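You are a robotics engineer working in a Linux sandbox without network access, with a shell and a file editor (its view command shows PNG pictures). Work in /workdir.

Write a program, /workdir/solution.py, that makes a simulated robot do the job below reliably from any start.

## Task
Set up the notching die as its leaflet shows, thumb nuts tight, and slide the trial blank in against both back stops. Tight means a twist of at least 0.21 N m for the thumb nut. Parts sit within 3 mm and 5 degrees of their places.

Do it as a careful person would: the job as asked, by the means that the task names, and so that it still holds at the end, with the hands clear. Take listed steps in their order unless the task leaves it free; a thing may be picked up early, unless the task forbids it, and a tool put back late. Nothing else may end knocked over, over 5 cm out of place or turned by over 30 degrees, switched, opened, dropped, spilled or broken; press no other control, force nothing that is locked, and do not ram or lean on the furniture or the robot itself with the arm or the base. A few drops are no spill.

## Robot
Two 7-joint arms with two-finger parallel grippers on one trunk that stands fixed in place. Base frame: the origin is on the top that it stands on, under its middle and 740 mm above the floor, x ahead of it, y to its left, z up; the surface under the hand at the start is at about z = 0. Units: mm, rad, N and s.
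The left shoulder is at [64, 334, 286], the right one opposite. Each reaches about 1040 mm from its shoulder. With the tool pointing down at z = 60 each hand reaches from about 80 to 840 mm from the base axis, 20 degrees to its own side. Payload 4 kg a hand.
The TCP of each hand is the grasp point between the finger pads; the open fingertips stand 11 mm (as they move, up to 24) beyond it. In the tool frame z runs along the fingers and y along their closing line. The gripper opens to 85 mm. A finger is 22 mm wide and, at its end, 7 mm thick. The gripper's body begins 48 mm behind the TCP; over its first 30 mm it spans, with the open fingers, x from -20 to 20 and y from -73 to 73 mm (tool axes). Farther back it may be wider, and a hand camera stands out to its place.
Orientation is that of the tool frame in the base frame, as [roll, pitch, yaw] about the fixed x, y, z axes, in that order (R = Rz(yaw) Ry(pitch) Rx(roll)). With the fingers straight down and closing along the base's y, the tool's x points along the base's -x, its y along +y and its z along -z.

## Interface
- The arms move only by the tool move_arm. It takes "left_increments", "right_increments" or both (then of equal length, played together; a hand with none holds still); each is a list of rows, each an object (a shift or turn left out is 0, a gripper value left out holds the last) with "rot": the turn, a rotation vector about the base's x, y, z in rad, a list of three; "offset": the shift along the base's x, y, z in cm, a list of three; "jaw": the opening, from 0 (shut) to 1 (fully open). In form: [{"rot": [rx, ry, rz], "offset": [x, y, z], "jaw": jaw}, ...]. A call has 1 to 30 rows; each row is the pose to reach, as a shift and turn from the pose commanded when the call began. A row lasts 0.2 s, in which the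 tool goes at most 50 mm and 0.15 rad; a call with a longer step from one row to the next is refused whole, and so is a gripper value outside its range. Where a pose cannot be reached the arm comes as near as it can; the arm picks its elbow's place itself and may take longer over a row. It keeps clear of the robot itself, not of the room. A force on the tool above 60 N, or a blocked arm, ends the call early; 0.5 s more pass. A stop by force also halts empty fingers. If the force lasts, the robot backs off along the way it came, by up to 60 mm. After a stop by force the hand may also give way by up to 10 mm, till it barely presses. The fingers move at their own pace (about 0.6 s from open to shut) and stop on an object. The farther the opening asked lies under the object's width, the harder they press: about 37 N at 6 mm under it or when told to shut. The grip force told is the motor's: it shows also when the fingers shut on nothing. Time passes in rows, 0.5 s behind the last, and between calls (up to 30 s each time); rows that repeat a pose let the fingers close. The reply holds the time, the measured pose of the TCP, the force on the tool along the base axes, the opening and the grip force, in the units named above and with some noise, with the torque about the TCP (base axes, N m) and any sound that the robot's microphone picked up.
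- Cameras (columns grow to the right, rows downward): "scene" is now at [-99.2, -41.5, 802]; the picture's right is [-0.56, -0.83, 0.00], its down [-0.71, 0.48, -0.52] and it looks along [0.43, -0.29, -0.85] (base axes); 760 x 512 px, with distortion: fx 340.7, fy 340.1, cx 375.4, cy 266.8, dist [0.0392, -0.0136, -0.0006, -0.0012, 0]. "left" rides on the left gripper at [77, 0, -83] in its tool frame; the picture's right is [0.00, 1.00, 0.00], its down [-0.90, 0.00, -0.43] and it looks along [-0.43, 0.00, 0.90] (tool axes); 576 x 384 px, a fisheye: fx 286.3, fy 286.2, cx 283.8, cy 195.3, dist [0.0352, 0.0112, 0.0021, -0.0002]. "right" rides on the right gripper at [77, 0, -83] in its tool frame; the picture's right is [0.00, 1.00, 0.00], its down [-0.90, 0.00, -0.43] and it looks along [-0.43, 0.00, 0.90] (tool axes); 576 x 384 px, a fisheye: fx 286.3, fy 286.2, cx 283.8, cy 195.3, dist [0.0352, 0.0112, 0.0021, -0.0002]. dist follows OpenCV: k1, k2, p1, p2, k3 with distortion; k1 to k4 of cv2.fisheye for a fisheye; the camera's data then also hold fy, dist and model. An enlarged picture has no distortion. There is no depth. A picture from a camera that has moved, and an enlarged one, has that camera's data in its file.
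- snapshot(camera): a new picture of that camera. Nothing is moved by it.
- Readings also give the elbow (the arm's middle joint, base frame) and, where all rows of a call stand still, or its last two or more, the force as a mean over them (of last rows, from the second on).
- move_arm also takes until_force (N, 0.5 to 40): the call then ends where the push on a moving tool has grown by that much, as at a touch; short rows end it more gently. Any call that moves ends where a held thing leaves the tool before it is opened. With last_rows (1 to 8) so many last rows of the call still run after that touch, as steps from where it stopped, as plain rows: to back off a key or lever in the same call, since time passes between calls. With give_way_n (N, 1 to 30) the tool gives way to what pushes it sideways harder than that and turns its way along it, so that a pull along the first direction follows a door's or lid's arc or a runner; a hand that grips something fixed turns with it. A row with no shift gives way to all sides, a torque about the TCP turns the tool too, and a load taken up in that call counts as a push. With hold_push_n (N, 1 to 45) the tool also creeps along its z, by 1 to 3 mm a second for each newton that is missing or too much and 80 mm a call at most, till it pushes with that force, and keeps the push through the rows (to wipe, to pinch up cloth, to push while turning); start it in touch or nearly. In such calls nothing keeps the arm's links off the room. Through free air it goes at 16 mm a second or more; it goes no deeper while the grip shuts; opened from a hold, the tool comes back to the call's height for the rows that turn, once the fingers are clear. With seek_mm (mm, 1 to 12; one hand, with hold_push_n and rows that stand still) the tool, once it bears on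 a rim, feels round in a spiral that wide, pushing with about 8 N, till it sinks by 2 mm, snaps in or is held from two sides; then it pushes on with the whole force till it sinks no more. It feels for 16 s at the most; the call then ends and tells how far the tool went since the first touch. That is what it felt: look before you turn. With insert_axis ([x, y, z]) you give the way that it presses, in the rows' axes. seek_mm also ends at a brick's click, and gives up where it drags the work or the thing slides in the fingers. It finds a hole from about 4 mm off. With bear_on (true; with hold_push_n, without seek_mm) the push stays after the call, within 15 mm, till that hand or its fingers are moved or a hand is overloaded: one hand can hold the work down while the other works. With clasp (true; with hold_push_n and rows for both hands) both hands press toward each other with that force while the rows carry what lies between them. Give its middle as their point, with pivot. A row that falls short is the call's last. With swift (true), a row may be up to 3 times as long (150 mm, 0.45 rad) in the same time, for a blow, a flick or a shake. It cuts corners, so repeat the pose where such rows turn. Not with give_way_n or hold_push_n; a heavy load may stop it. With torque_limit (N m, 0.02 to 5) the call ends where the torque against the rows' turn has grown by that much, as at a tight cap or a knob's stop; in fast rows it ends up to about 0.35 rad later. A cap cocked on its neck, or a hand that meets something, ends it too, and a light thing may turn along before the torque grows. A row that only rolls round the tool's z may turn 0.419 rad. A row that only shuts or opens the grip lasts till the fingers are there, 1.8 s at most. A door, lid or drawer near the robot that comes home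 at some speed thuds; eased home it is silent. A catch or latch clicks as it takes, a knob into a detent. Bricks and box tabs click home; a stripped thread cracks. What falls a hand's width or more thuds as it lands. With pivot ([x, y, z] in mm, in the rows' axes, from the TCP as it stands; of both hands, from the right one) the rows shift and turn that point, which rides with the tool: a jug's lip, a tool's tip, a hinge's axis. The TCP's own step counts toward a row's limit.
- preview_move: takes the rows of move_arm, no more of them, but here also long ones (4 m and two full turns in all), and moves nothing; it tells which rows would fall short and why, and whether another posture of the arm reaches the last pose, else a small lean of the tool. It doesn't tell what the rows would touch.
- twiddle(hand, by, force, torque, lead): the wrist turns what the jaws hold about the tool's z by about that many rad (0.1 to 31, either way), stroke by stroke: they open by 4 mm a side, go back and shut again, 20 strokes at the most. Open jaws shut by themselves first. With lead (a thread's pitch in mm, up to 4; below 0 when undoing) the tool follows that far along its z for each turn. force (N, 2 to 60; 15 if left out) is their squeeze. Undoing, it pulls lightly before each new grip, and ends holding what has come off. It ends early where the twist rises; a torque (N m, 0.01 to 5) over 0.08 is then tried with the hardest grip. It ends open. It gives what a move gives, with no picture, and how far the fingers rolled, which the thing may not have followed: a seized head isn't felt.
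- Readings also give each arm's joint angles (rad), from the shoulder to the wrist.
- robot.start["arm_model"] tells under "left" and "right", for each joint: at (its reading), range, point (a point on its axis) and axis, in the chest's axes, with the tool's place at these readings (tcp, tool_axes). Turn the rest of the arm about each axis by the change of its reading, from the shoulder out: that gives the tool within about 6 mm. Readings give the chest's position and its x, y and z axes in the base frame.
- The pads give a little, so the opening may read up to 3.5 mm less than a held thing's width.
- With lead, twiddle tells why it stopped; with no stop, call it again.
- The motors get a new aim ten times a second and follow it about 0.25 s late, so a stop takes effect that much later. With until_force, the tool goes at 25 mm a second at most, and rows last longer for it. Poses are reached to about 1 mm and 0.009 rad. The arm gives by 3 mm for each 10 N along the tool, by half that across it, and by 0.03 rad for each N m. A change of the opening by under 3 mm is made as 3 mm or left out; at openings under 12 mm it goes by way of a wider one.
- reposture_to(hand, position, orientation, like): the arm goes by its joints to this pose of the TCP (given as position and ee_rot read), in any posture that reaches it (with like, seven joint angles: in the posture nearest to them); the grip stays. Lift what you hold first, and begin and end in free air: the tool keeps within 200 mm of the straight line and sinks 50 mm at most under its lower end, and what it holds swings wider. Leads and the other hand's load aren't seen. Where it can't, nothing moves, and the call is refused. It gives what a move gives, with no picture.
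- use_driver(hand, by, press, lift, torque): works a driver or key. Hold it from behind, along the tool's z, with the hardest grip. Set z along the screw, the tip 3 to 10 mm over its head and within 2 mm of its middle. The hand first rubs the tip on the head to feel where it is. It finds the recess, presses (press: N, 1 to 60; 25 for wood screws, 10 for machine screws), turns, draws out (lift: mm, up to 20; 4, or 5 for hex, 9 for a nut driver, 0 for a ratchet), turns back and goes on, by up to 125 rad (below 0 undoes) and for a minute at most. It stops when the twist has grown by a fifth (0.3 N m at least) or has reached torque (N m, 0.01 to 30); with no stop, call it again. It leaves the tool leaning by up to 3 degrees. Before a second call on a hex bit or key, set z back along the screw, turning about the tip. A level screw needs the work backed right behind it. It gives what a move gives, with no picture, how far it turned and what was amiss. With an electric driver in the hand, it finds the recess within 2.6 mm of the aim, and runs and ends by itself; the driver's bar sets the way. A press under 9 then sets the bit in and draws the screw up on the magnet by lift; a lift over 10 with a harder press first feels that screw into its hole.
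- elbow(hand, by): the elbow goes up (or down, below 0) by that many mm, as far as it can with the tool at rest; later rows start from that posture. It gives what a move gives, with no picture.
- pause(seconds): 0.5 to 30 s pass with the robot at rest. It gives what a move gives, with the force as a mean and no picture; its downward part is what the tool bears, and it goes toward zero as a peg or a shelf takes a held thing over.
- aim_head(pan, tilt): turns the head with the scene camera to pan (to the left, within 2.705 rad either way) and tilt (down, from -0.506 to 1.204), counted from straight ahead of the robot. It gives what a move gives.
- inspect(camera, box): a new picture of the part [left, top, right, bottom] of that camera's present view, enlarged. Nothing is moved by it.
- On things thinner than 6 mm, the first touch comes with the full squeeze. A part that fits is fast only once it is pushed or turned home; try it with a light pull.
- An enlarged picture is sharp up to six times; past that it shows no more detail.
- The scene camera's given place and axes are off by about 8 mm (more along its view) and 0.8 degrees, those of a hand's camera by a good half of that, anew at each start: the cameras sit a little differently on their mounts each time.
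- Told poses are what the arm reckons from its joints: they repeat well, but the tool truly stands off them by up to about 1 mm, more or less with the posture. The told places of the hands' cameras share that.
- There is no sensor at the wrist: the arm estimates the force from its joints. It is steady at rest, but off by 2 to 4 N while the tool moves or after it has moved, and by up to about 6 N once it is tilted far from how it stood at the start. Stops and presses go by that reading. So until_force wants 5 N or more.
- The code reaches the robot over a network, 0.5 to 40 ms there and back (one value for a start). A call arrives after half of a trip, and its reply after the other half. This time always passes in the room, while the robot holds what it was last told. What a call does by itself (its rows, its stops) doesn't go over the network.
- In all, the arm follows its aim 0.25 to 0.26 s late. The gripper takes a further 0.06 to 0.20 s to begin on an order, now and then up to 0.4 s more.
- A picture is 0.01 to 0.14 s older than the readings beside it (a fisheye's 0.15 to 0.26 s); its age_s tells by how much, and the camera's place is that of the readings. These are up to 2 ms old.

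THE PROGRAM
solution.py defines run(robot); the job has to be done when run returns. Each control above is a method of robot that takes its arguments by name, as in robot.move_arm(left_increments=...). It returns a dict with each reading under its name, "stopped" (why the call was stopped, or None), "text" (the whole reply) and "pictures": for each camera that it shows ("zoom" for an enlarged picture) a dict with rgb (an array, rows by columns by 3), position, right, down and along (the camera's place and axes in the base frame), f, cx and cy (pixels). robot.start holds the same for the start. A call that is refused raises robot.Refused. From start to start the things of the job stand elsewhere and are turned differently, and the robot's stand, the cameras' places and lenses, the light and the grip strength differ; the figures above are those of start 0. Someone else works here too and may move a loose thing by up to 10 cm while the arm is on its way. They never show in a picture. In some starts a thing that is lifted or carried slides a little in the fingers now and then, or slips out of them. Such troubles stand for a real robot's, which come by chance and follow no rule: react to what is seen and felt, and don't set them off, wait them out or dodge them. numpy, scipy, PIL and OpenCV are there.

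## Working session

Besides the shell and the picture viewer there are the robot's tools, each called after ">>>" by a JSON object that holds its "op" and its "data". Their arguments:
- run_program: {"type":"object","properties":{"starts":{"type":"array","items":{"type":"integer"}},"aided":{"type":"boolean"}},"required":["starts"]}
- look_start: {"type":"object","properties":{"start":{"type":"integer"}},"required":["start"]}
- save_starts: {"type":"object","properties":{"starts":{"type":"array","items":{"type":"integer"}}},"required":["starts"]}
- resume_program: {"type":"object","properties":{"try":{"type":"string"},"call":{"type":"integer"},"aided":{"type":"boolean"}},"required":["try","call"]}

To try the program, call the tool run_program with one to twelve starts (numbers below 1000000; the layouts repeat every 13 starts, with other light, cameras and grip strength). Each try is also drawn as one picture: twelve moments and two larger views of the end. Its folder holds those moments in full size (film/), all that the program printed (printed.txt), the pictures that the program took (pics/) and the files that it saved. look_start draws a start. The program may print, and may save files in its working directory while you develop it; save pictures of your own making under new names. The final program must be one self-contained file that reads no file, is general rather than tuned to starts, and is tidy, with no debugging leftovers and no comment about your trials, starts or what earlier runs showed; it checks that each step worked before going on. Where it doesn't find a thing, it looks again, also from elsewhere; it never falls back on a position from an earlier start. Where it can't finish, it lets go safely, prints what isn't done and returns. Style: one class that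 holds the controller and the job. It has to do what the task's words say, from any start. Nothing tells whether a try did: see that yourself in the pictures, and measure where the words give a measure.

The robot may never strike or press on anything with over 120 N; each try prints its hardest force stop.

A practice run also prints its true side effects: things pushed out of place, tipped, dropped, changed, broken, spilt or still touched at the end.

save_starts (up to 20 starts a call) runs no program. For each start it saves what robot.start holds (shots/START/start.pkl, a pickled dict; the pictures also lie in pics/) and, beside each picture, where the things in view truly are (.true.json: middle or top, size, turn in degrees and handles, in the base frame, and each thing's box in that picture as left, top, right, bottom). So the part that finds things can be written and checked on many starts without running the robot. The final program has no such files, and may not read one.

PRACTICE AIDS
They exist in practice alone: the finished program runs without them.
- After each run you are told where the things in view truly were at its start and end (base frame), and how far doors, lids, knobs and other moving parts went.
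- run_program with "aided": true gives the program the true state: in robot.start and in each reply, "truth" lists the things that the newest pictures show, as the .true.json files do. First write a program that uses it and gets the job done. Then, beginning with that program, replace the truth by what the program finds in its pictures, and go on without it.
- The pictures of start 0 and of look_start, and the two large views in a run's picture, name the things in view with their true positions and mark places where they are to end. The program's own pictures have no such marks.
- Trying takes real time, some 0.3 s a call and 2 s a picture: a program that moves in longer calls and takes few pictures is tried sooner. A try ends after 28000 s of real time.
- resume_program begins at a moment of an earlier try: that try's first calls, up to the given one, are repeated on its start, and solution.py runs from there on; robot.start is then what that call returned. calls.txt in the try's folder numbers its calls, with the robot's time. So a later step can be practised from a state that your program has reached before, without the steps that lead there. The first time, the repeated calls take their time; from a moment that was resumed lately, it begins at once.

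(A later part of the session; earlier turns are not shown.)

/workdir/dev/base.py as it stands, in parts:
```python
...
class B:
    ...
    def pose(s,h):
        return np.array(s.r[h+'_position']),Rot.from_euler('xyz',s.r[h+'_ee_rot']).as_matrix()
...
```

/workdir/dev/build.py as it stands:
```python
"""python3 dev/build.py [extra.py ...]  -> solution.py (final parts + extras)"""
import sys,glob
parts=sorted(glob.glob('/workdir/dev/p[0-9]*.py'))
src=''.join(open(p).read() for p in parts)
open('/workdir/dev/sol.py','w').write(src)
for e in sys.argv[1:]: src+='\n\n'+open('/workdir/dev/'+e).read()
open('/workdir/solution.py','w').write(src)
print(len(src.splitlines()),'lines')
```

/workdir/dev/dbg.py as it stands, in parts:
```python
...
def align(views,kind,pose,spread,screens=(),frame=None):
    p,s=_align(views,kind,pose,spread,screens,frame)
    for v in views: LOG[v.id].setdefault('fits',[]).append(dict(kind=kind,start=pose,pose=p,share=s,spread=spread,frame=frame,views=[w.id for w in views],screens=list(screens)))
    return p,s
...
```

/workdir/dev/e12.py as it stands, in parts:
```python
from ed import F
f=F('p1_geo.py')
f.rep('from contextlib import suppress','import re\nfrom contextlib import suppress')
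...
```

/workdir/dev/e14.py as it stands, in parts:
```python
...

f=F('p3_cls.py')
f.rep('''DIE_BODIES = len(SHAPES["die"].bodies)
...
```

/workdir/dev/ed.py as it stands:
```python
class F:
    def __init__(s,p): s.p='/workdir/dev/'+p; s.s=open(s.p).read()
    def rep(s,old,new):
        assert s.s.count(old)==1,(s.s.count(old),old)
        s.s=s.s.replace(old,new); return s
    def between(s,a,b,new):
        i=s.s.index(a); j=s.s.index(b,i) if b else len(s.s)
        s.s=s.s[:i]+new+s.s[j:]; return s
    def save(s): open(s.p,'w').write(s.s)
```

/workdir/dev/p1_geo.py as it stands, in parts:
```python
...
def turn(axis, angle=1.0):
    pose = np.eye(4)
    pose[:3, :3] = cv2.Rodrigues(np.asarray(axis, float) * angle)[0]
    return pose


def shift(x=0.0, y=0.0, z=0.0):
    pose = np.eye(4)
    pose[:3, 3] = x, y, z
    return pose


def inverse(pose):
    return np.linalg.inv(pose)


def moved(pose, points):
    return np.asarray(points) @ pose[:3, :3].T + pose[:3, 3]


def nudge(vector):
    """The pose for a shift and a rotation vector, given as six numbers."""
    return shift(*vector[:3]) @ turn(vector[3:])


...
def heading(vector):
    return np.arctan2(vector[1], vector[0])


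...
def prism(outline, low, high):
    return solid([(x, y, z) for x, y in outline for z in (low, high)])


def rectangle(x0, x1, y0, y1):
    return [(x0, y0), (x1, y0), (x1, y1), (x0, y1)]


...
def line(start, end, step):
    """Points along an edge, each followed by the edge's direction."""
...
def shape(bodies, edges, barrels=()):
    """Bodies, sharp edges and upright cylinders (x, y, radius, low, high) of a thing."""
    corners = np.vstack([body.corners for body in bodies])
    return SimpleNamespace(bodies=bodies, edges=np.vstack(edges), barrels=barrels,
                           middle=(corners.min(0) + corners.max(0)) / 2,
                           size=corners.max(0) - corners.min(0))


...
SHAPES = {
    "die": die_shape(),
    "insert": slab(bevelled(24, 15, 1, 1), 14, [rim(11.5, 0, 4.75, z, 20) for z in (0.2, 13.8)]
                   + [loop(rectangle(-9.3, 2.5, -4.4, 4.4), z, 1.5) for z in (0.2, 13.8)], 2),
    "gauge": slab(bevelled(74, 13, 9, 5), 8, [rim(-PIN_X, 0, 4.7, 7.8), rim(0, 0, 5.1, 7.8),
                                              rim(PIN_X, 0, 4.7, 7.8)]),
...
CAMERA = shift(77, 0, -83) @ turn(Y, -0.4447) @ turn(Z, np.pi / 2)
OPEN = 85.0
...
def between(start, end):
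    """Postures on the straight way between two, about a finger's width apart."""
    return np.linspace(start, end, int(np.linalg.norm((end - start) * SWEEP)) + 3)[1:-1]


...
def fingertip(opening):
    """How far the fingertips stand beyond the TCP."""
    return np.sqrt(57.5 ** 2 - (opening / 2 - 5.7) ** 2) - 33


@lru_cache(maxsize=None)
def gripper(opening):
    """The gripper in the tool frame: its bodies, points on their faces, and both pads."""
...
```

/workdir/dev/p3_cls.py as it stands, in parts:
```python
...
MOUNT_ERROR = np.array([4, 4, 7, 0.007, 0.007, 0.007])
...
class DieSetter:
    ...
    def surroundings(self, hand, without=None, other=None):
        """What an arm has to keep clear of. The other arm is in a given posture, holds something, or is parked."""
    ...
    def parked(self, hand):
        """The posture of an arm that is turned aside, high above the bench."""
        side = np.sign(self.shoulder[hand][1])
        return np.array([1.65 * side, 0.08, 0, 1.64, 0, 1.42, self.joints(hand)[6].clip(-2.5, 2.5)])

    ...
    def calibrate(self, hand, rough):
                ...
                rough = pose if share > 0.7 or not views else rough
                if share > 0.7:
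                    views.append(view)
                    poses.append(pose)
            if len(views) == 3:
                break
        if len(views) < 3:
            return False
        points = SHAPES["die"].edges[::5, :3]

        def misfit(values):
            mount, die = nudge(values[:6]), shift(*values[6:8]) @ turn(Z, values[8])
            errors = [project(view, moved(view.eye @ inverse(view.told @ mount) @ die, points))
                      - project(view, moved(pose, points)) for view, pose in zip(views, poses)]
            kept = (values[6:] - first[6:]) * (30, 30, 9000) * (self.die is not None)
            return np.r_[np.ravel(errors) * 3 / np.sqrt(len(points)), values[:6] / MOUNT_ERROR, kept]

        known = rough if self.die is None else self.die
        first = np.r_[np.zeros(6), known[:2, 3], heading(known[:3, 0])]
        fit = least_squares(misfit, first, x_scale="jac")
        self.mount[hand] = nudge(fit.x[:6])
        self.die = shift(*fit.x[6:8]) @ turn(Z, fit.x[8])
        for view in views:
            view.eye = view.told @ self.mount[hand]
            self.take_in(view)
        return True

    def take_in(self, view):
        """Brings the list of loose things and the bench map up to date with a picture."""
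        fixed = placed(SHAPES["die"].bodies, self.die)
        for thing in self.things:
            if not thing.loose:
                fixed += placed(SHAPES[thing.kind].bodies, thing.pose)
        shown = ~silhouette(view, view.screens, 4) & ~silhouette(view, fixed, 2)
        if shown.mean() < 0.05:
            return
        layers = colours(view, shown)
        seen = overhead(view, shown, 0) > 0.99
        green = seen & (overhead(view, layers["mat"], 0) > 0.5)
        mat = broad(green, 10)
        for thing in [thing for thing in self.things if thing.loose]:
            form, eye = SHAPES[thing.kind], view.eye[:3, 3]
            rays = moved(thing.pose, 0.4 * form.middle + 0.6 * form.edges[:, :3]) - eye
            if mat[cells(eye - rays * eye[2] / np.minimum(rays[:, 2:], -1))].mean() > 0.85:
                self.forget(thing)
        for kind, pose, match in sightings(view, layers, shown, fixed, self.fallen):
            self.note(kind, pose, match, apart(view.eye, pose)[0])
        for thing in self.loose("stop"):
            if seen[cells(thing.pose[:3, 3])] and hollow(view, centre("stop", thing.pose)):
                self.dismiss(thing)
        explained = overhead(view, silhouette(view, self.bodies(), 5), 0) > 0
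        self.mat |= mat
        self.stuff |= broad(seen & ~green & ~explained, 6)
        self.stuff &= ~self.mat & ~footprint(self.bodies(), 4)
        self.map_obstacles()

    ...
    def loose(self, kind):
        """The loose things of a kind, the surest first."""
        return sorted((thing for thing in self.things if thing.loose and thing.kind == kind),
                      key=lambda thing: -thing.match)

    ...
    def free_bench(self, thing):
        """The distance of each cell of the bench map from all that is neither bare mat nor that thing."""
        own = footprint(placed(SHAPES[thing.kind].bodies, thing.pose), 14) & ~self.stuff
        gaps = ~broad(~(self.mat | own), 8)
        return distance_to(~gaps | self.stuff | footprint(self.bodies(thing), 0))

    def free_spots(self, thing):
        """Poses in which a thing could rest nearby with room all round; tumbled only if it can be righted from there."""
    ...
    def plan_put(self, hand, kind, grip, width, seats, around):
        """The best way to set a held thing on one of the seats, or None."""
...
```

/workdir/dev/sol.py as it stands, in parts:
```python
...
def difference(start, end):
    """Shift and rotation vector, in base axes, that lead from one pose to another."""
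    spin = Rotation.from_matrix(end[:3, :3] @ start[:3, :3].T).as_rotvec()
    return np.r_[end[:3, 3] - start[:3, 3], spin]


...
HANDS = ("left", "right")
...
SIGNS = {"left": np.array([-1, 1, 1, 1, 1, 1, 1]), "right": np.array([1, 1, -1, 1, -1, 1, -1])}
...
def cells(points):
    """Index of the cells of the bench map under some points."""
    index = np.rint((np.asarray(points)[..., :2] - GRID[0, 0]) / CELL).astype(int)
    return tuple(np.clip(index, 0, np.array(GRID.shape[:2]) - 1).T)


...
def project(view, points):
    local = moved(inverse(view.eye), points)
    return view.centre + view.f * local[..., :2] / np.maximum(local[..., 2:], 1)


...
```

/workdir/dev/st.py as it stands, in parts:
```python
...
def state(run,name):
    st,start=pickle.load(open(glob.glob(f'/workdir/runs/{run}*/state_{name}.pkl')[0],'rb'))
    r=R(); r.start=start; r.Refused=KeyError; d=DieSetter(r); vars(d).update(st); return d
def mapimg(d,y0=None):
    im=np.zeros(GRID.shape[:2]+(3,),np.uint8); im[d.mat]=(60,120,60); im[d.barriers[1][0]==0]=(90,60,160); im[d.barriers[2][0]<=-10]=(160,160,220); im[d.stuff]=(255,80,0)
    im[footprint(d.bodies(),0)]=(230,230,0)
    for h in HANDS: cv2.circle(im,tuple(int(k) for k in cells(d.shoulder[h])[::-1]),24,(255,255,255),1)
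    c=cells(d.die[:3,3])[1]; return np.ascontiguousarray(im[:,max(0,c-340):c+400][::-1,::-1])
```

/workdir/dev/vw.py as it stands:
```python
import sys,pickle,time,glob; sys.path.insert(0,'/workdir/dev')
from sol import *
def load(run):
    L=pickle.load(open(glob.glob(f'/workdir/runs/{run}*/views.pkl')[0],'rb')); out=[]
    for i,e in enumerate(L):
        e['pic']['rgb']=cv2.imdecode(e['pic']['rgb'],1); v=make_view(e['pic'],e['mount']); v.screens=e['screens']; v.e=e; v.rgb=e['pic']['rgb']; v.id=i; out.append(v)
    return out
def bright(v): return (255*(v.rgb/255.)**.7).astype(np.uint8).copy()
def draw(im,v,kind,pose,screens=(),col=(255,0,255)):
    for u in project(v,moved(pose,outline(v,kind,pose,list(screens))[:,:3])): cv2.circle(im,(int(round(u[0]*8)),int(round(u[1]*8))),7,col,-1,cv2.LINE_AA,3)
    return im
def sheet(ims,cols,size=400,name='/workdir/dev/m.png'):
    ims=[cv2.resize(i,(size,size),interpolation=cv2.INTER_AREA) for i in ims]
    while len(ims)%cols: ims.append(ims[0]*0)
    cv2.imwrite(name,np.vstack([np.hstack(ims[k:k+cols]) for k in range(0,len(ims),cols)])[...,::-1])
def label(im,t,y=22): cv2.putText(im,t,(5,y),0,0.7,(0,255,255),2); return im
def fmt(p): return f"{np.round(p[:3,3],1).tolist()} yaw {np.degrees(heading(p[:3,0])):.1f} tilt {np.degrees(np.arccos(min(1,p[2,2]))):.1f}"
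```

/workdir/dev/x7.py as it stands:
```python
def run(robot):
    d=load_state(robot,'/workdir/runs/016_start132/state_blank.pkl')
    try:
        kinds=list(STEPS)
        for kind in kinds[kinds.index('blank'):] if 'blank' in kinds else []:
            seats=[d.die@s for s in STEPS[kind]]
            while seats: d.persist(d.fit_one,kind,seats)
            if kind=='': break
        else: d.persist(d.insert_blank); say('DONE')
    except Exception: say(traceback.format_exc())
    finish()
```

```bash
cd /workdir/dev && cp -r . /tmp/bak24 2>/dev/null; mkdir -p bak24 && cp p[0-9]*.py bak24/ && cat > e15.py <<'E'
from ed import F
F('p1_geo.py').rep('''@lru_cache(maxsize=None)
def gripper(opening):''','''def fingers_shape():
    """The open fingers in the tool frame, with those of their edges that the hand's camera shows clearly."""
    tip, bodies, edges = fingertip(OPEN), [], []
    ends = np.array([((-11, 42.9, -34), (-11, 42.9, -4)), ((-7, 42.5, 0), (7, 42.5, 0)),
                     ((11, 44.1, -34), (11, 44.1, -4)), ((11, 49.3, -34), (11, 49.3, -4)),
                     ((11, 44, -2.9), (11, 48.5, -2.9)), ((11, 44.5, -36.8), (11, 48.5, -36.8))]) + tip * Z
    for side in (1, -1):
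        bodies.append(prism(rectangle(-11, 11, side * OPEN / 2, side * (OPEN / 2 + 7)), tip - 37, tip))
        edges += [line(start, end, np.linalg.norm(end - start) / 10) for start, end in ends * (1, side, 1)]
    return shape(bodies, edges)


SHAPES["fingers"] = fingers_shape()


@lru_cache(maxsize=None)
def gripper(opening):''').save()
f=F('p3_cls.py')
f.between('''        points = SHAPES["die"].edges[::5, :3]
''','''        for view in views:
            view.eye = view.told @ self.mount[hand]''','''        self.fit_mount(hand, views, poses, rough if self.die is None else self.die)
''')
f.rep('''    def take_in(self, view):''','''    def fit_mount(self, hand, views, dies, known):
        """Finds the camera's mount and the die's pose that best explain where pictures show the die and the fingers."""
        def miss(view, kind, seen, pose, mount):
            points = SHAPES[kind].edges[::5, :3]
            expected = view.eye @ inverse(view.told @ mount) @ pose
            pixels = project(view, moved(expected, points)) - project(view, moved(seen, points))
            return pixels.ravel() / np.sqrt(len(points))

        def misfit(values):
            mount, die = nudge(values[:6]), shift(*values[6:8]) @ turn(Z, values[8])
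            kept = (values[6:] - first[6:]) * (30, 30, 9000) * (self.die is not None)
            return np.concatenate([3 * miss(view, "die", seen, die, mount) for view, seen in zip(views, dies)]
                                  + [miss(view, "fingers", seen, tool, mount) for view, seen, tool in fingers]
                                  + [values[:6] / MOUNT_ERROR, kept])

        fingers = []
        for view in views:
            tool, bare = view.told @ inverse(CAMERA), SimpleNamespace(**{**vars(view), "screens": []})
            seen, share = align([bare], "fingers", tool, (4, 4, 3, 0, 0, 0), frame=tool)
            fingers += [(view, seen, tool)] * (share > 0.75)
        first = np.r_[np.zeros(6), known[:2, 3], heading(known[:3, 0])]
        fit = least_squares(misfit, first, x_scale="jac", loss="soft_l1")
        self.mount[hand] = nudge(fit.x[:6])
        self.die = shift(*fit.x[6:8]) @ turn(Z, fit.x[8])

    def take_in(self, view):''')
f.save()
E
python3 e15.py && python3 build.py dbg.py && cat dbg.py | head -80; ls ../runs/024_start184; head -c 1500 ../runs/024_start184/trace.txt
```

```text
2395 lines
import pickle, time, traceback
LOG=[]
class Tap:
    def __init__(s,robot): s._r=robot; s.start=robot.start; s.Refused=robot.Refused; s.n=0
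    def __getattr__(s,name):
        def call(**kw):
            s.n+=1
            try: r=getattr(s._r,name)(**kw)
            except s.Refused as e:
                trace('REFUSED',name,e); raise
            h=kw.get('hand') or ('left' if 'left_increments' in kw else 'right')
            if name in('move_arm','reposture_to','twiddle'):
                trace(f"#{s.n} t={r['clock']} {name} {h[0]} n={len(kw.get(h+'_increments',[]))} p={r[h+'_position']} F={r[h+'_contact_force']} o={r[h+'_opening']} q={np.round(r[h+'_joint angles'],2).tolist()}",r['stopped'] or '',r.get('sound',''),r.get('heard',''))
            else: trace(f"#{s.n} {name}")
            return r
        return call
TR=open('trace.txt','w')
def trace(*a): print(*a,file=TR,flush=True)
def say(*a): print(*a); trace(*a)
def fmt(p): return f"{np.round(p[:3,3],1).tolist()} yaw {np.degrees(heading(p[:3,0])):.1f} tilt {np.degrees(np.arccos(min(1,p[2,2]))):.1f}"
_pic=DieSetter.picture
def picture(self,camera,box):
    v=_pic(self,camera,box); v.id=len(LOG); z=dict(self.readings['pictures']['zoom']); z['rgb']=cv2.imencode('.png',z['rgb'],[cv2.IMWRITE_PNG_COMPRESSION,1])[1]
    LOG.append(dict(pic=z,camera=camera,mount=self.mount.get(camera,np.eye(4)),screens=v.screens,tool=self.tool(camera) if camera in HANDS else None,die=self.die,call=self.robot.n,truth=self.readings.get('truth'),
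        things=[(t.kind,t.pose.copy()) for t in self.things],load=self.load and (self.load.thing.kind,self.load.grip.copy())))
    trace('  view',v.id,camera,'eye',v.eye[:3,3].round())
    return v
DieSetter.picture=picture
_align=align
def align(views,kind,pose,spread,screens=(),frame=None):
    p,s=_align(views,kind,pose,spread,screens,frame)
    for v in views: LOG[v.id].setdefault('fits',[]).append(dict(kind=kind,start=pose,pose=p,share=s,spread=spread,frame=frame,views=[w.id for w in views],screens=list(screens)))
    return p,s
def finish(): pickle.dump(LOG,open('views.pkl','wb'))
import os
def wrap_method(name,show):
    f=getattr(DieSetter,name)
    def g(self,*a,**k):
        trace('>>',name,*[x.kind+' '+fmt(x.pose) if hasattr(x,'kind') else (x.thing.kind+' '+fmt(x.thing.pose)+f' {x.hand} cost {x.cost:.2f} tilt {np.degrees(np.arccos(-(x.thing.pose@x.grip)[2,2].clip(-1,1))):.0f}' if hasattr(x,'thing') else x if isinstance(x,str) else '' ) for x in a])
        try: r=f(self,*a,**k)
        except RuntimeError as e: trace('<< FAIL',name,e); raise
        if show: trace('<<',name,show(self,a,r))
        return r
    setattr(DieSetter,name,g)
def gf(p): return f"tip {np.round(moved(p,(0,0,24.3))).tolist()} dir {np.degrees(heading(p[:3,2])):.0f} roll {p[2,1]:.0f}"
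for n,sh in dict(seek=lambda s,a,r:[fmt(t.pose) for t in s.loose(a[0])],see_held_blank=lambda s,a,r:(fmt(r),gf(s.load.grip)),pick=lambda s,a,r:r,put=None,drag=None,bring_out=None,set_aside=None,recover=None,pinch=None,hand_over=None,feed=None,push_blank=lambda s,a,r:r,
    calibrate=lambda s,a,r:r and (fmt(s.die),np.round(difference(np.eye(4),s.mount[a[0]])*[1,1,1,1e3,1e3,1e3],1).tolist()),
    measure_grip=lambda s,a,r:(r is not None and fmt(inverse(s.die)@r),gf(s.load.grip)),plan_haul=lambda s,a,r:(r.hand,np.round(r.path[-1]).tolist(),len(r.path)),
    seated=lambda s,a,r:(bool(r),fmt(inverse(s.die)@a[0].pose)),tighten=lambda s,a,r:fmt(inverse(s.die)@a[0].pose),
    find=lambda s,a,r:[(np.round(t.pose[:3,3]).tolist(),round(float(t.match),2)) for t in r],
    blank_in_die=lambda s,a,r:r is not None and fmt(r),see_blank=lambda s,a,r:fmt(r.pose),
    plan_pinch=lambda s,a,r:r and (r.hand,gf(r.grip),round(float(r.cost),2)),plan_handing=lambda s,a,r:(gf(r.grip),round(float(r.cost),2))).items(): wrap_method(n,sh)
def save_state(d,name):
    pickle.dump(({k:v for k,v in vars(d).items() if k not in('robot','readings','mishaps')},d.robot.start),open(name+'.pkl','wb')); trace('STATE',name,'after call',d.robot.n)
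def load_state(robot,path,drop=('blank',)):
    st,start=pickle.load(open(path,'rb')); t=Tap(robot); now=dict(robot.start); t.start=start; d=DieSetter(t); vars(d).update(st); d.readings.update(now); return d
_persist=DieSetter.persist
def persist(self,step,*a):
    name=getattr(step,'__name__','')
    if name=='insert_blank' or (name=='fit_one' and len(a[1])==len(STEPS[a[0]])): save_state(self,'state_'+(a[0] if a else 'blank'))
    return _persist(self,step,*a)
DieSetter.persist=persist
def run(robot):
    d=DieSetter(Tap(robot))
    try: d.work()
    except Exception: say(traceback.format_exc())
    finish()
calls.txt
film
film.png
pics
printed.txt
solution.py
state_insert.pkl
trace.txt
views.pkl
#1 inspect
  view 0 scene eye [-97.  26. 797.]
>> calibrate left 
#2 t=2.3 reposture_to r n=0 p=[376.9, 24.9, 319.2] F=[0.0, 2.9, 0.0] o=85.1 q=[0.82, 0.4, -0.03, 1.31, 0.01, 1.43, 2.3]   
#3 t=6.1 reposture_to r n=0 p=[438.3, -492.1, 339.5] F=[-0.6, 0.7, -0.3] o=85.1 q=[-0.39, 0.24, 0.03, 1.47, -0.0, 1.43, 2.31]   
#4 t=9.9 reposture_to r n=0 p=[32.6, -674.3, 349.3] F=[2.4, 0.2, -1.6] o=85.1 q=[-1.58, 0.08, 0.08, 1.64, -0.0, 1.42, 2.3]   
#5 t=10.8 move_arm r n=2 p=[32.5, -673.5, 349.4] F=[2.3, 0.2, 0.6] o=85.1 q=[-1.58, 0.08, 0.08, 1.64, -0.0, 1.42, 2.3]   
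#6 t=13.3 reposture_to l n=0 p=[311.8, 187.4, 374.3] F=[-0.3, 1.3, -0.5] o=85.1 q=[0.52, -0.06, 0.0, 1.7, 0.0, 1.5, -2.61]   
#7 t=14.3 move_arm l n=2 p=[311.7, 187.4, 374.3] F=[-0.4, 0.9, -0.4] o=85.1 q=[0.52, -0.06, 0.0, 1.7, 0.0, 1.5, -2.6]   
#8 inspect
  view 1 left eye [273. 255. 457.]
#9 t=22.2 reposture_to l n=0 p=[330.1, 258.9, 267.9] F=[-0.1, -1.9, -0.4] o=85.1 q=[0.42, -0.02, 0.17, 2.01, 0.0, 1.15, -0.26]   
#10 t=23.2 move_arm l n=2 p=[330.2, 258.7, 268.7] F=[0.2, -1.5, -0.6] o=85.1 q=[0.42, -0.03, 0.17, 2.02, 0.0, 1.14, -0.25]   
#11 inspect
  view 2 left eye [406. 259. 352.]
#12 t=28.9 reposture_to l n=0 p=[326.4, 79.3, 268.4] F=[-1.0, -0.6, -1.1] o=85.1 q=[0.72, 0.18, -0.04, 1.78, 0.01, 1.17, 1.33]   
#13 t=29.9 move_arm l n=2 p=[326.5, 79.2, 269.4] F=[-1.2, -0.9, -0.4] o=85.1 q=[0.72, 0.18, -0.04, 1.78, 0.01, 1.18, 1.34]   
#14 inspect
  view 3 left eye [287.  14. 352.]
<< calibrate ('[330.4, 171.0, 0.0] 
```

```bash
cd /workdir/dev && cat > t50.py <<'E'
from vw import *
import sol
runs=[r.split('/')[-1] for r in sorted(glob.glob('/workdir/runs/024_*'))]+['023_start175','023_start176','023_start178','023_start179']
def one(run):
    V=load(run); d=object.__new__(DieSetter); d.mount={}; d.die=None; out=[run]
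    old={h:[w.e['mount'] for w in V if w.e['camera']==h][-1] for h in HANDS}
    order=[]
    for v in V:
        h=v.e['camera']
        if h in HANDS and h not in order: order.append(h)
    for h in order:
        vs=[(v,f['pose']) for v in V if v.e['camera']==h and np.allclose(v.e['mount'],np.eye(4)) for f in v.e.get('fits',[])[:1] if f['kind']=='die' and f['share']>0.7]
        if len(vs)<3: out.append(f"{h} only {len(vs)}"); continue
        d.fit_mount(h,[v for v,_ in vs],[p for _,p in vs],vs[0][1] if d.die is None else d.die)
    olddie=V[-1].e['die']
    out.append('die diff '+str(difference(olddie,d.die)[[0,1,5]].round(3)))
    for h in d.mount:
        for name,m,die in (('old',old[h],olddie),('new',d.mount[h],d.die)):
            errs=[];lat=[]
            for v in V[13:]:
                if v.e['camera']!=h: continue
                for f in v.e.get('fits',[]):
                    if f['kind']=='die' and f['share']>0.75 and f['spread'][0]==1:
                        seen=v.told@m@inverse(v.told@v.e['mount'])@f['pose']
                        c=np.array([0,0,64.]); ray=moved(seen,c)-v.eye[:3,3]; ray/=np.linalg.norm(ray)
                        e=moved(seen,c)-moved(die,c); errs.append(np.linalg.norm(e-ray*(e@ray)))
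            v=[w for w in V if w.e['camera']==h][0]; tool=v.told@inverse(CAMERA); v.eye=v.told@m; v.screens=[]
            p,s=align([v],'fingers',tool,(4,4,3,0,0,0),frame=tool)
            out.append(f"\n   {h} {name} {(difference(np.eye(4),m)*[1,1,1,1e3,1e3,1e3]).round(1)} die err n={len(errs)} {np.mean(errs) if errs else 0:.2f} fingers {(inverse(tool)@p)[:3,3].round(1)} {s:.2f}")
    return ' '.join(out)
from multiprocessing import Pool
with Pool(4) as P:
    for r in P.imap(one,runs): print(r)
E
nproc; time python3 t50.py
```

```text
2multiprocessing.pool.RemoteTraceback: 
"""
Traceback (most recent call last):
  File "/workdir/dev/t50.py", line 14, in one
    d.fit_mount(h,[v for v,_ in vs],[p for _,p in vs],vs[0][1] if d.die is None else d.die)
    ~~~~~~~~~~~^^^^^^^^^^^^^^^^^^^^^^^^^^^^^^^^^^^^^^^^^^^^^^^^^^^^^^^^^^^^^^^^^^^^^^^^^^^^
  File "/workdir/dev/sol.py", line 1384, in fit_mount
    fingers += [(view, seen, tool)] * (share > 0.75)
               ~~~~~~~~~~~~~~~~~~~~~^~~~~~~~~~~~~~~~
TypeError: can't multiply sequence by non-int of type 'numpy.bool'
"""

The above exception was the direct cause of the following exception:

Traceback (most recent call last):
  File "/workdir/dev/t50.py", line 33, in <module>
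    for r in P.imap(one,runs): print(r)
             ~~~~~~^^^^^^^^^^
TypeError: can't multiply sequence by non-int of type 'numpy.bool'

real	0m5.312s
user	0m7.223s
sys	0m2.630s
```

```bash
cd /workdir/dev && python3 - <<'E'
from ed import F
F('p3_cls.py').rep('''            fingers += [(view, seen, tool)] * (share > 0.75)
''','''            if share > 0.75:
                fingers.append((view, seen, tool))
''').save()
E
python3 build.py dbg.py; sed -i 's/Pool(4)/Pool(2)/' t50.py; time python3 t50.py
```

```text
2396 lines
024_start181 die diff [-0.152 -0.005  0.   ] 
   left old [ 2.3  4.7  4.2 -1.8 -0.   0.1] die err n=16 0.21 fingers [ 0.6 -0.2 -0.4] 0.96 
   left new [ 2.5  5.3  4.7  0.3 -0.4 -0.4] die err n=16 0.23 fingers [ 0.1 -0.  -0.1] 0.96 
   right old [  1.7  -4.2  -2.4 -16.3   1.9  -0.4] die err n=24 1.07 fingers [1.7 0.  0.4] 0.99 
   right new [  1.5  -2.1  -2.3 -10.5   2.2   0.1] die err n=24 1.07 fingers [ 0.2 -0.1 -0. ] 0.99
024_start182 die diff [-0.065  0.154 -0.002] 
   right old [ 1.3 -1.  -2.5 -4.4 10.5 -7.2] die err n=44 0.82 fingers [-0.9  1.1  0.4] 0.99 
   right new [ 0.2 -1.8 -2.9 -6.6 12.6 -3.9] die err n=44 0.41 fingers [-0.1  0.1  0.2] 0.98 
   left old [0. 0. 0. 0. 0. 0.] die err n=0 0.00 fingers [ 0.9  1.7 -6.3] 0.96 
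   left new [-1.2 -1.3  5.5  4.6 -1.9  3.9] die err n=0 0.00 fingers [ 0.1 -0.  -0.1] 0.97
024_start184 die diff [ 0.032 -0.026  0.   ] 
   left old [ 2.  -3.5 -1.2  6.6  1.  -1. ] die err n=0 0.00 fingers [0.1 0.2 0.3] 0.99 
   left new [ 1.9 -3.2 -1.4  7.1  1.3 -1.1] die err n=0 0.00 fingers [-0.   0.1 -0. ] 0.99 
   right old [-0.9 -2.5  4.7  1.2 10.  -5.7] die err n=0 0.00 fingers [-1.3 -2.8  0.3] 1.00 
   right new [ 2.8 -3.7  4.3 -2.2  0.4 -7.2] die err n=0 0.00 fingers [-0.2 -0.1  0.1] 0.99
024_start186 die diff [-0.009  0.003  0.   ] 
   left old [-0.4 -3.4 13.6  7.1 -0.8 -2.7] die err n=19 0.61 fingers [ 1.2  0.3 -0.6] 0.97 
   left new [-0.4 -3.2 13.7  7.5 -0.6 -3. ] die err n=19 0.55 fingers [ 1.   0.3 -0.5] 0.97 
   right old [-7.4 -4.4  2.3  1.  -0.8  2.8] die err n=27 1.03 fingers [ 1.1 -0.6  1. ] 0.99 
   right new [-6.7 -2.6  1.7  5.9 -2.4  2.5] die err n=27 1.43 fingers [ 0.  -0.1 -0. ] 0.99
024_start187 die diff [-0.142  0.015  0.001] 
   right old [ 7.  -0.8 -1.4  4.2  2.9  6.4] die err n=39 0.65 fingers [-0.   0.6  0.9] 0.99 
   right new [ 6.1 -0.6 -2.   4.   5.1  6.3] die err n=39 0.42 fingers [-0.1 -0.1  0.4] 0.99 
   left old [0. 0. 0. 0. 0. 0.] die err n=0 0.00 fingers [ 3.6 -0.1  5. ] 0.94 
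   left new [-0.4  4.8 -2.9 -6.   3.3 -6.3] die err n=0 0.00 fingers [ 0.1  0.1 -0.1] 0.93
024_start189 die diff [ 0.164 -0.041 -0.002] 
   right old [-1.2 -1.5  3.1  0.5 -6.3  0.3] die err n=48 0.86 fingers [-0.9  0.   0.3] 1.00 
   right new [-1.1 -2.4  2.6 -1.8 -7.2  2.5] die err n=48 0.65 fingers [-0.1 -0.   0.1] 0.98 
   left old [0. 0. 0. 0. 0. 0.] die err n=0 0.00 fingers [-0.8  0.3 -3.4] 0.94 
   left new [-0.9 -2.   2.9  0.6  6.6  5.3] die err n=0 0.00 fingers [-0.2 -0.1  0.2] 0.90
024_start190 die diff [ 0.564 -0.031  0.   ] 
   left old [-0.8  0.2 -6.  -2.8 -0.6 -2. ] die err n=21 0.28 fingers [ 0.8 -0.1 -0.2] 0.98 
   left new [-0.8  1.1 -5.6 -0.2 -0.5 -2.5] die err n=21 0.62 fingers [ 0.1  0.  -0.1] 0.98 
   right old [-6.6  4.5 11.4  3.5  2.3  6.3] die err n=36 2.17 fingers [-4.7 -2.  -0.1] 0.91 
   right new [ -4.4  -0.5  10.6 -10.1  -3.3   3.4] die err n=36 1.52 fingers [-0.8 -0.3  0.5] 0.99
024_start193 die diff [0.803 0.021 0.001] 
   right old [ 0.8  0.3 -5.4  0.4 -0.8  2.2] die err n=38 0.40 fingers [-0.3 -0.1  0.7] 0.98 
   right new [ 0.9  0.3 -5.9 -0.2 -1.4  1.5] die err n=38 1.02 fingers [-0.2 -0.   0.2] 0.99 
   left old [  0.7   2.   -2.6   8.5  -9.5 -12.9] die err n=10 2.22 fingers [-2.   3.8 -0.3] 0.97 
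   left new [ -4.1  -0.5  -2.9   1.9   2.9 -11.1] die err n=10 0.94 fingers [-0.1  0.4  0. ] 0.97
023_start175 die diff [0.063 0.025 0.002] 
   left old [ 1.   0.1  6.   3.2 -0.3  3.2] die err n=15 0.30 fingers [-0.1  0.3 -0.2] 0.99 
   left new [ 0.4 -0.1  6.1  2.5  1.4  2.2] die err n=15 0.33 fingers [ 0.  -0.  -0.1] 0.99 
   right old [ 0.3  0.3 -0.5 10.7  3.3  5.8] die err n=23 0.88 fingers [-1.9 -0.5 -0. ] 0.99 
   right new [ 0.6 -1.7 -1.   5.2  2.8  3. ] die err n=23 1.02 fingers [-0.2 -0.1  0.2] 0.99
023_start176 die diff [-0.055  0.018  0.   ] 
   right old [-3.3 -2.4 10.  -0.7 -0.6  0.4] die err n=51 1.82 fingers [-2.2  1.1 -0.3] 0.91 
   right new [-3.4 -2.5 10.  -0.8 -0.3  0.5] die err n=51 1.75 fingers [-2.2  1.  -0.2] 0.91 
   left old [0. 0. 0. 0. 0. 0.] die err n=0 0.00 fingers [-2.  -1.4  0.8] 0.99 
   left new [ 2.3 -1.8 -1.4 -4.3 -8.   0.8] die err n=0 0.00 fingers [-0.  -0.  -0.1] 0.98
023_start178 die diff [-0.033 -0.017 -0.003] 
   left old [ 4.4 -2.8  2.7  1.4  0.7 -8.5] die err n=40 0.34 fingers [ 0.   0.5 -0.1] 0.98 
   left new [ 4.1 -2.9  2.8  1.6  1.2 -5.6] die err n=40 0.46 fingers [0.1 0.1 0. ] 0.97 
   right old [ 2.8 -4.2 -1.7 -3.3 -2.9  0.6] die err n=7 0.91 fingers [1.4 1.  0.4] 0.99 
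   right new [ 1.7 -2.4 -1.7  1.3 -0.1  3.2] die err n=7 0.98 fingers [ 0.2  0.  -0.1] 0.99
023_start179 die diff [-0.067 -0.005 -0.001] 
   left old [ 1.8  5.3  3.6 -2.7  2.  -3.4] die err n=36 0.59 fingers [ 0.2 -0.1 -0.4] 1.00 
   left new [ 2.1  5.3  4.  -2.3  1.3 -2.3] die err n=36 0.70 fingers [ 0.1  0.  -0.1] 1.00 
   right old [-2.  -2.3 -1.7  1.4  0.5 -1.7] die err n=14 1.45 fingers [ 1.  -1.8  0.7] 0.97 
   right new [ 0.5 -0.7 -2.   5.5 -5.8 -0.9] die err n=14 1.27 fingers [-0.  -0.1 -0. ] 0.97
real	0m19.483s
user	0m32.963s
sys	0m4.136s
```

```bash
cd /workdir/dev && python3 - <<'E'
from ed import F
F('p3_cls.py').rep(''', loss="soft_l1")''',')').rep('''align([bare], "fingers", tool, (4, 4, 3, 0, 0, 0), frame=tool)''','''align([bare], "fingers", tool, (5, 5, 9, 0, 0, 0), frame=view.told)''').save()
E
python3 build.py dbg.py; time python3 t50.py | grep -v " old "
```

```text
2396 lines/workdir/dev/sol.py:510: RuntimeWarning: divide by zero encountered in scalar divide
  pixels_per_mm = max(view.f / apart(view.eye, frame)[0] for view, _ in seen)
/workdir/dev/sol.py:512: RuntimeWarning: invalid value encountered in scalar multiply
  reach = int(min(2 * scale * far * pixels_per_mm, 120)) + 3
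multiprocessing.pool.RemoteTraceback: 
"""
Traceback (most recent call last):
  File "/workdir/dev/t50.py", line 14, in one
    d.fit_mount(h,[v for v,_ in vs],[p for _,p in vs],vs[0][1] if d.die is None else d.die)
    ~~~~~~~~~~~^^^^^^^^^^^^^^^^^^^^^^^^^^^^^^^^^^^^^^^^^^^^^^^^^^^^^^^^^^^^^^^^^^^^^^^^^^^^
  File "/workdir/dev/sol.py", line 1383, in fit_mount
    seen, share = align([bare], "fingers", tool, (5, 5, 9, 0, 0, 0), frame=view.told)
                  ~~~~~^^^^^^^^^^^^^^^^^^^^^^^^^^^^^^^^^^^^^^^^^^^^^^^^^^^^^^^^^^^^^^
  File "/workdir/dev/sol.py", line 518, in align
    strength, slopes = measure(amounts, scale)
                       ~~~~~~~^^^^^^^^^^^^^^^^
  File "/workdir/dev/sol.py", line 512, in measure
    reach = int(min(2 * scale * far * pixels_per_mm, 120)) + 3
            ~~~^^^^^^^^^^^^^^^^^^^^^^^^^^^^^^^^^^^^^^^^^^^
ValueError: cannot convert float NaN to integer
"""

The above exception was the direct cause of the following exception:

Traceback (most recent call last):
  File "/workdir/dev/t50.py", line 33, in <module>
    for r in P.imap(one,runs): print(r)
             ~~~~~~^^^^^^^^^^
ValueError: cannot convert float NaN to integer

real	0m2.469s
user	0m3.748s
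sys	0m0.779s
```

```bash
cd /workdir/dev && python3 - <<'E'
from ed import F
F('p3_cls.py').rep('''(5, 5, 9, 0, 0, 0), frame=view.told)''','''(5, 5, 9, 0, 0, 0), frame=view.told @ shift(z=120))''').save()
E
python3 build.py dbg.py; time python3 t50.py | grep -v " old "
```

```text
2396 lines
024_start181 die diff [-0.068 -0.006  0.   ] 
   left new [ 2.5  5.3  4.7  0.3 -0.4 -0.4] die err n=16 0.25 fingers [ 0.1 -0.  -0.1] 0.95 
   right new [  1.5  -2.1  -2.3 -10.6   2.2   0.1] die err n=24 1.14 fingers [ 0.2 -0.1 -0. ] 0.99
024_start182 die diff [-0.059  0.172 -0.002] 
   right new [ 0.3 -1.8 -3.  -6.6 12.2 -3.6] die err n=44 0.40 fingers [-0.1  0.1  0.2] 0.98 
   left new [-1.2 -1.4  5.6  4.3 -2.1  4.1] die err n=0 0.00 fingers [ 0.1 -0.   0.1] 0.97
024_start184 die diff [0.027 0.    0.   ] 
   left new [ 1.9 -3.2 -1.4  7.1  1.3 -1.1] die err n=0 0.00 fingers [-0.   0.1 -0. ] 0.99 
   right new [ 2.8 -3.7  4.3 -2.2  0.5 -7.2] die err n=0 0.00 fingers [-0.2 -0.1  0.2] 0.99
024_start186 die diff [-0.043  0.061  0.001] 
   left new [-0.9 -2.6 14.2  9.3  0.8 -3.3] die err n=19 0.44 fingers [ 0.4  0.1 -0.2] 0.98 
   right new [-6.7 -2.6  1.7  5.9 -2.4  2. ] die err n=27 1.46 fingers [ 0.  -0.1 -0. ] 0.99
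024_start187 die diff [-0.151  0.025  0.001] 
   right new [ 6.1 -0.5 -2.   4.   5.2  6.1] die err n=39 0.44 fingers [-0.1 -0.1  0.3] 0.99 
   left new [-0.5  4.8 -2.9 -5.7  3.4 -6.6] die err n=0 0.00 fingers [ 0.1  0.1 -0.1] 0.93
024_start189 die diff [ 0.092 -0.038 -0.002] 
   right new [-1.1 -2.4  2.6 -1.8 -7.1  2.3] die err n=48 0.61 fingers [-0.1 -0.   0.1] 0.98 
   left new [-0.9 -2.   2.9  0.7  6.3  5.5] die err n=0 0.00 fingers [-0.2 -0.1  0.2] 0.89
024_start190 die diff [-0.06 -0.03  0.  ] 
   left new [-0.8  1.1 -5.7 -0.3 -0.5 -2.5] die err n=21 0.28 fingers [ 0.1  0.  -0.1] 0.98 
   right new [ -4.3  -0.8  10.4 -11.1  -3.5   3. ] die err n=36 2.05 fingers [-0.5 -0.1  0.4] 0.99
024_start193 die diff [0.039 0.021 0.001] 
   right new [ 0.9  0.3 -6.  -0.2 -1.4  1.5] die err n=38 0.45 fingers [-0.2 -0.   0.2] 0.99 
   left new [ -4.   -0.6  -2.8   1.9   3.3 -10.9] die err n=10 1.58 fingers [-0.1  0.6  0.1] 0.97
023_start175 die diff [0.051 0.026 0.002] 
   left new [ 0.4 -0.1  6.2  2.5  1.4  2.2] die err n=15 0.33 fingers [ 0.  -0.  -0.1] 0.99 
   right new [ 0.6 -1.7 -1.   5.3  2.7  3. ] die err n=23 1.02 fingers [-0.3 -0.1  0.1] 0.99
023_start176 die diff [ 0.213  0.163 -0.001] 
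   right new [-4.6 -5.1  9.7 -7.4  2.3  2.8] die err n=51 0.68 fingers [-0.2 -0.   0.1] 0.99 
   left new [ 2.4 -1.8 -1.5 -4.6 -8.6  0.7] die err n=0 0.00 fingers [-0.  -0.  -0.1] 0.95
023_start178 die diff [-0.015 -0.016 -0.003] 
   left new [ 4.1 -2.9  2.9  1.5  1.2 -5.4] die err n=40 0.48 fingers [0.1 0.1 0.1] 0.97 
   right new [ 1.7 -2.4 -1.7  1.3 -0.1  3.4] die err n=7 0.98 fingers [ 0.2  0.  -0.1] 0.99
023_start179 die diff [-0.069  0.004 -0.001] 
   left new [ 2.1  5.3  4.  -2.3  1.3 -2.3] die err n=36 0.72 fingers [ 0.1  0.  -0.1] 1.00 
   right new [ 0.5 -0.7 -2.   5.5 -5.7 -1. ] die err n=14 1.27 fingers [-0.  -0.1 -0. ] 0.97
real	0m17.568s
user	0m30.953s
sys	0m3.284s
```

```bash
cd /workdir/dev && cat tr.sh rs.sh st.py; cat ../runs/024_start184/printed.txt | head -20; grep -v "^#\|view" ../runs/024_start184/trace.txt | cut -c1-220 | head -40; grep "^#" ../runs/024_start184/trace.txt | tail -22 | cut -c1-200 | head -8
```

```text
#!/bin/bash
# tr.sh run pattern lines : compact trace after a pattern
grep -m1 -A${3:-60} -- "$2" /workdir/runs/$1*/trace.txt | sed -e 's/ q=\[[^]]*\]//' -e 's/reposture_to/rp/; s/move_arm/mv/; s/; the commanded pose is now the measured one//' | grep -v "inspect$" | cut -c1-${4:-150}
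#!/bin/bash
# rs.sh RUN STATE [extra.py]: build a solution that goes on from a saved state
cat > /workdir/dev/x7.py <<F
def run(robot):
    d=load_state(robot,'/workdir/runs/$1/state_$2.pkl')
    try:
        kinds=list(STEPS)
        for kind in kinds[kinds.index('$2'):] if '$2' in kinds else []:
            seats=[d.die@s for s in STEPS[kind]]
            while seats: d.persist(d.fit_one,kind,seats)
            if kind=='$4': break
        else: d.persist(d.insert_blank); say('DONE')
    except Exception: say(traceback.format_exc())
    finish()
F
python3 /workdir/dev/build.py dbg.py x7.py $3; grep "STATE state_$2" /workdir/runs/$1/trace.txt | head -1
from vw import *
from types import SimpleNamespace as R
def state(run,name):
    st,start=pickle.load(open(glob.glob(f'/workdir/runs/{run}*/state_{name}.pkl')[0],'rb'))
    r=R(); r.start=start; r.Refused=KeyError; d=DieSetter(r); vars(d).update(st); return d
def mapimg(d,y0=None):
    im=np.zeros(GRID.shape[:2]+(3,),np.uint8); im[d.mat]=(60,120,60); im[d.barriers[1][0]==0]=(90,60,160); im[d.barriers[2][0]<=-10]=(160,160,220); im[d.stuff]=(255,80,0)
    im[footprint(d.bodies(),0)]=(230,230,0)
    for h in HANDS: cv2.circle(im,tuple(int(k) for k in cells(d.shoulder[h])[::-1]),24,(255,255,255),1)
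    c=cells(d.die[:3,3])[1]; return np.ascontiguousarray(im[:,max(0,c-340):c+400][::-1,::-1])
Trying again, since the insert is not seen in the fingers.
Trying again, since there is no place to set the insert down.
Trying again, since there is no place to set the insert down.
Trying again, since there is no place to set the insert down.
Trying again, since there is no place to set the insert down.
Trying again, since there is no place to set the insert down.
Trying again, since there is no place to set the insert down.
Trying again, since there is no place to set the insert down.
Trying again, since there is no place to set the insert down.
Stopped, since there is no place to set the insert down. Not done: setting the inserts, setting the stops, setting the gauges, setting the strippers, setting the nuts, tightening the nuts, sliding the blank in.
>> calibrate left 
<< calibrate ('[330.4, 171.0, 0.0] yaw 0.2 tilt 0.0', [2.0, -3.5, -1.2, 6.6, 1.0, -1.0])
>> calibrate right 
<< calibrate ('[330.5, 171.0, 0.0] yaw 0.2 tilt 0.0', [-0.9, -2.5, 4.7, 1.2, 10.0, -5.7])
STATE state_insert after call 48
>> find insert 
<< find [([149.0, 15.0, 0.0], 0.99), ([122.0, 210.0, 0.0], 0.99), ([167.0, 391.0, 0.0], 0.98), ([71.0, -124.0, 0.0], 0.96)]
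>> pick insert [122.0, 210.5, 0.0] yaw 141.7 tilt 0.0 right cost 1.34 tilt 0
<< pick True
>> put 
<< FAIL put the insert is not seen in the fingers
>> recover
>> set_aside 
<< FAIL set_aside there is no place to set the insert down
>> recover
>> set_aside 
<< FAIL set_aside there is no place to set the insert down
>> recover
>> set_aside 
<< FAIL set_aside there is no place to set the insert down
>> recover
>> set_aside 
<< FAIL set_aside there is no place to set the insert down
>> recover
>> set_aside 
<< FAIL set_aside there is no place to set the insert down
>> recover
>> set_aside 
<< FAIL set_aside there is no place to set the insert down
>> recover
>> set_aside 
<< FAIL set_aside there is no place to set the insert down
>> recover
>> set_aside 
<< FAIL set_aside there is no place to set the insert down
>> recover
>> set_aside 
<< FAIL set_aside there is no place to set the insert down
>> recover
#59 t=166.4 reposture_to r n=0 p=[273.3, 75.8, 160.5] F=[-0.7, 2.2, -1.3] o=30.0 q=[1.06, 0.5, -0.03, 1.69, 0.02, 0.94, 0.46]   
#60 t=167.3 move_arm r n=2 p=[272.7, 76.7, 159.9] F=[-0.4, 1.7, -0.4] o=30.0 q=[1.06, 0.51, -0.04, 1.69, 0.03, 0.94, 0.47]   
#61 t=168.4 move_arm r n=3 p=[273.3, 76.3, 149.9] F=[2.0, 0.0, -1.8] o=30.0 q=[1.07, 0.52, -0.03, 1.7, 0.04, 0.92, 0.46]   
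#62 inspect
#63 pause
#64 pause
#65 pause
#66 pause
```

```bash
cd /workdir/dev && cat > t51.py <<'E'
from st import *
d=state('024_start184','insert'); V=load('024_start184'); e=V[-1].e
thing=min(d.loose('insert'),key=lambda t:np.linalg.norm(t.pose[:2,3]-(122,210)))
d.load=R(thing=thing,hand='right',width=30,grip=e['load'][1]); d.active='right'
d.readings['right_joint angles']=np.array([1.07, 0.52, -0.03, 1.7, 0.04, 0.92, 0.46])
d.readings['left_joint angles']=d.parked('left')*SIGNS['left']
sp=d.free_spots(thing); print([np.round(s[:3,3]).tolist() for s in sp[::4]])
print(d.plan_put('right','insert',d.load.grip,30,sp,d.surroundings('right')))
room=d.free_bench(thing)>59
im=mapimg(d); c=cells(d.die[:3,3])[1]; im[room[:,max(0,c-340):c+400][::-1,::-1]]=(0,255,0); cv2.imwrite('m.png',im[...,::-1])
E
python3 t51.py
```

```text
[[402.0, 504.0, 0.0], [232.0, -242.0, 0.0], [480.0, 560.0, 0.0]]
None
```

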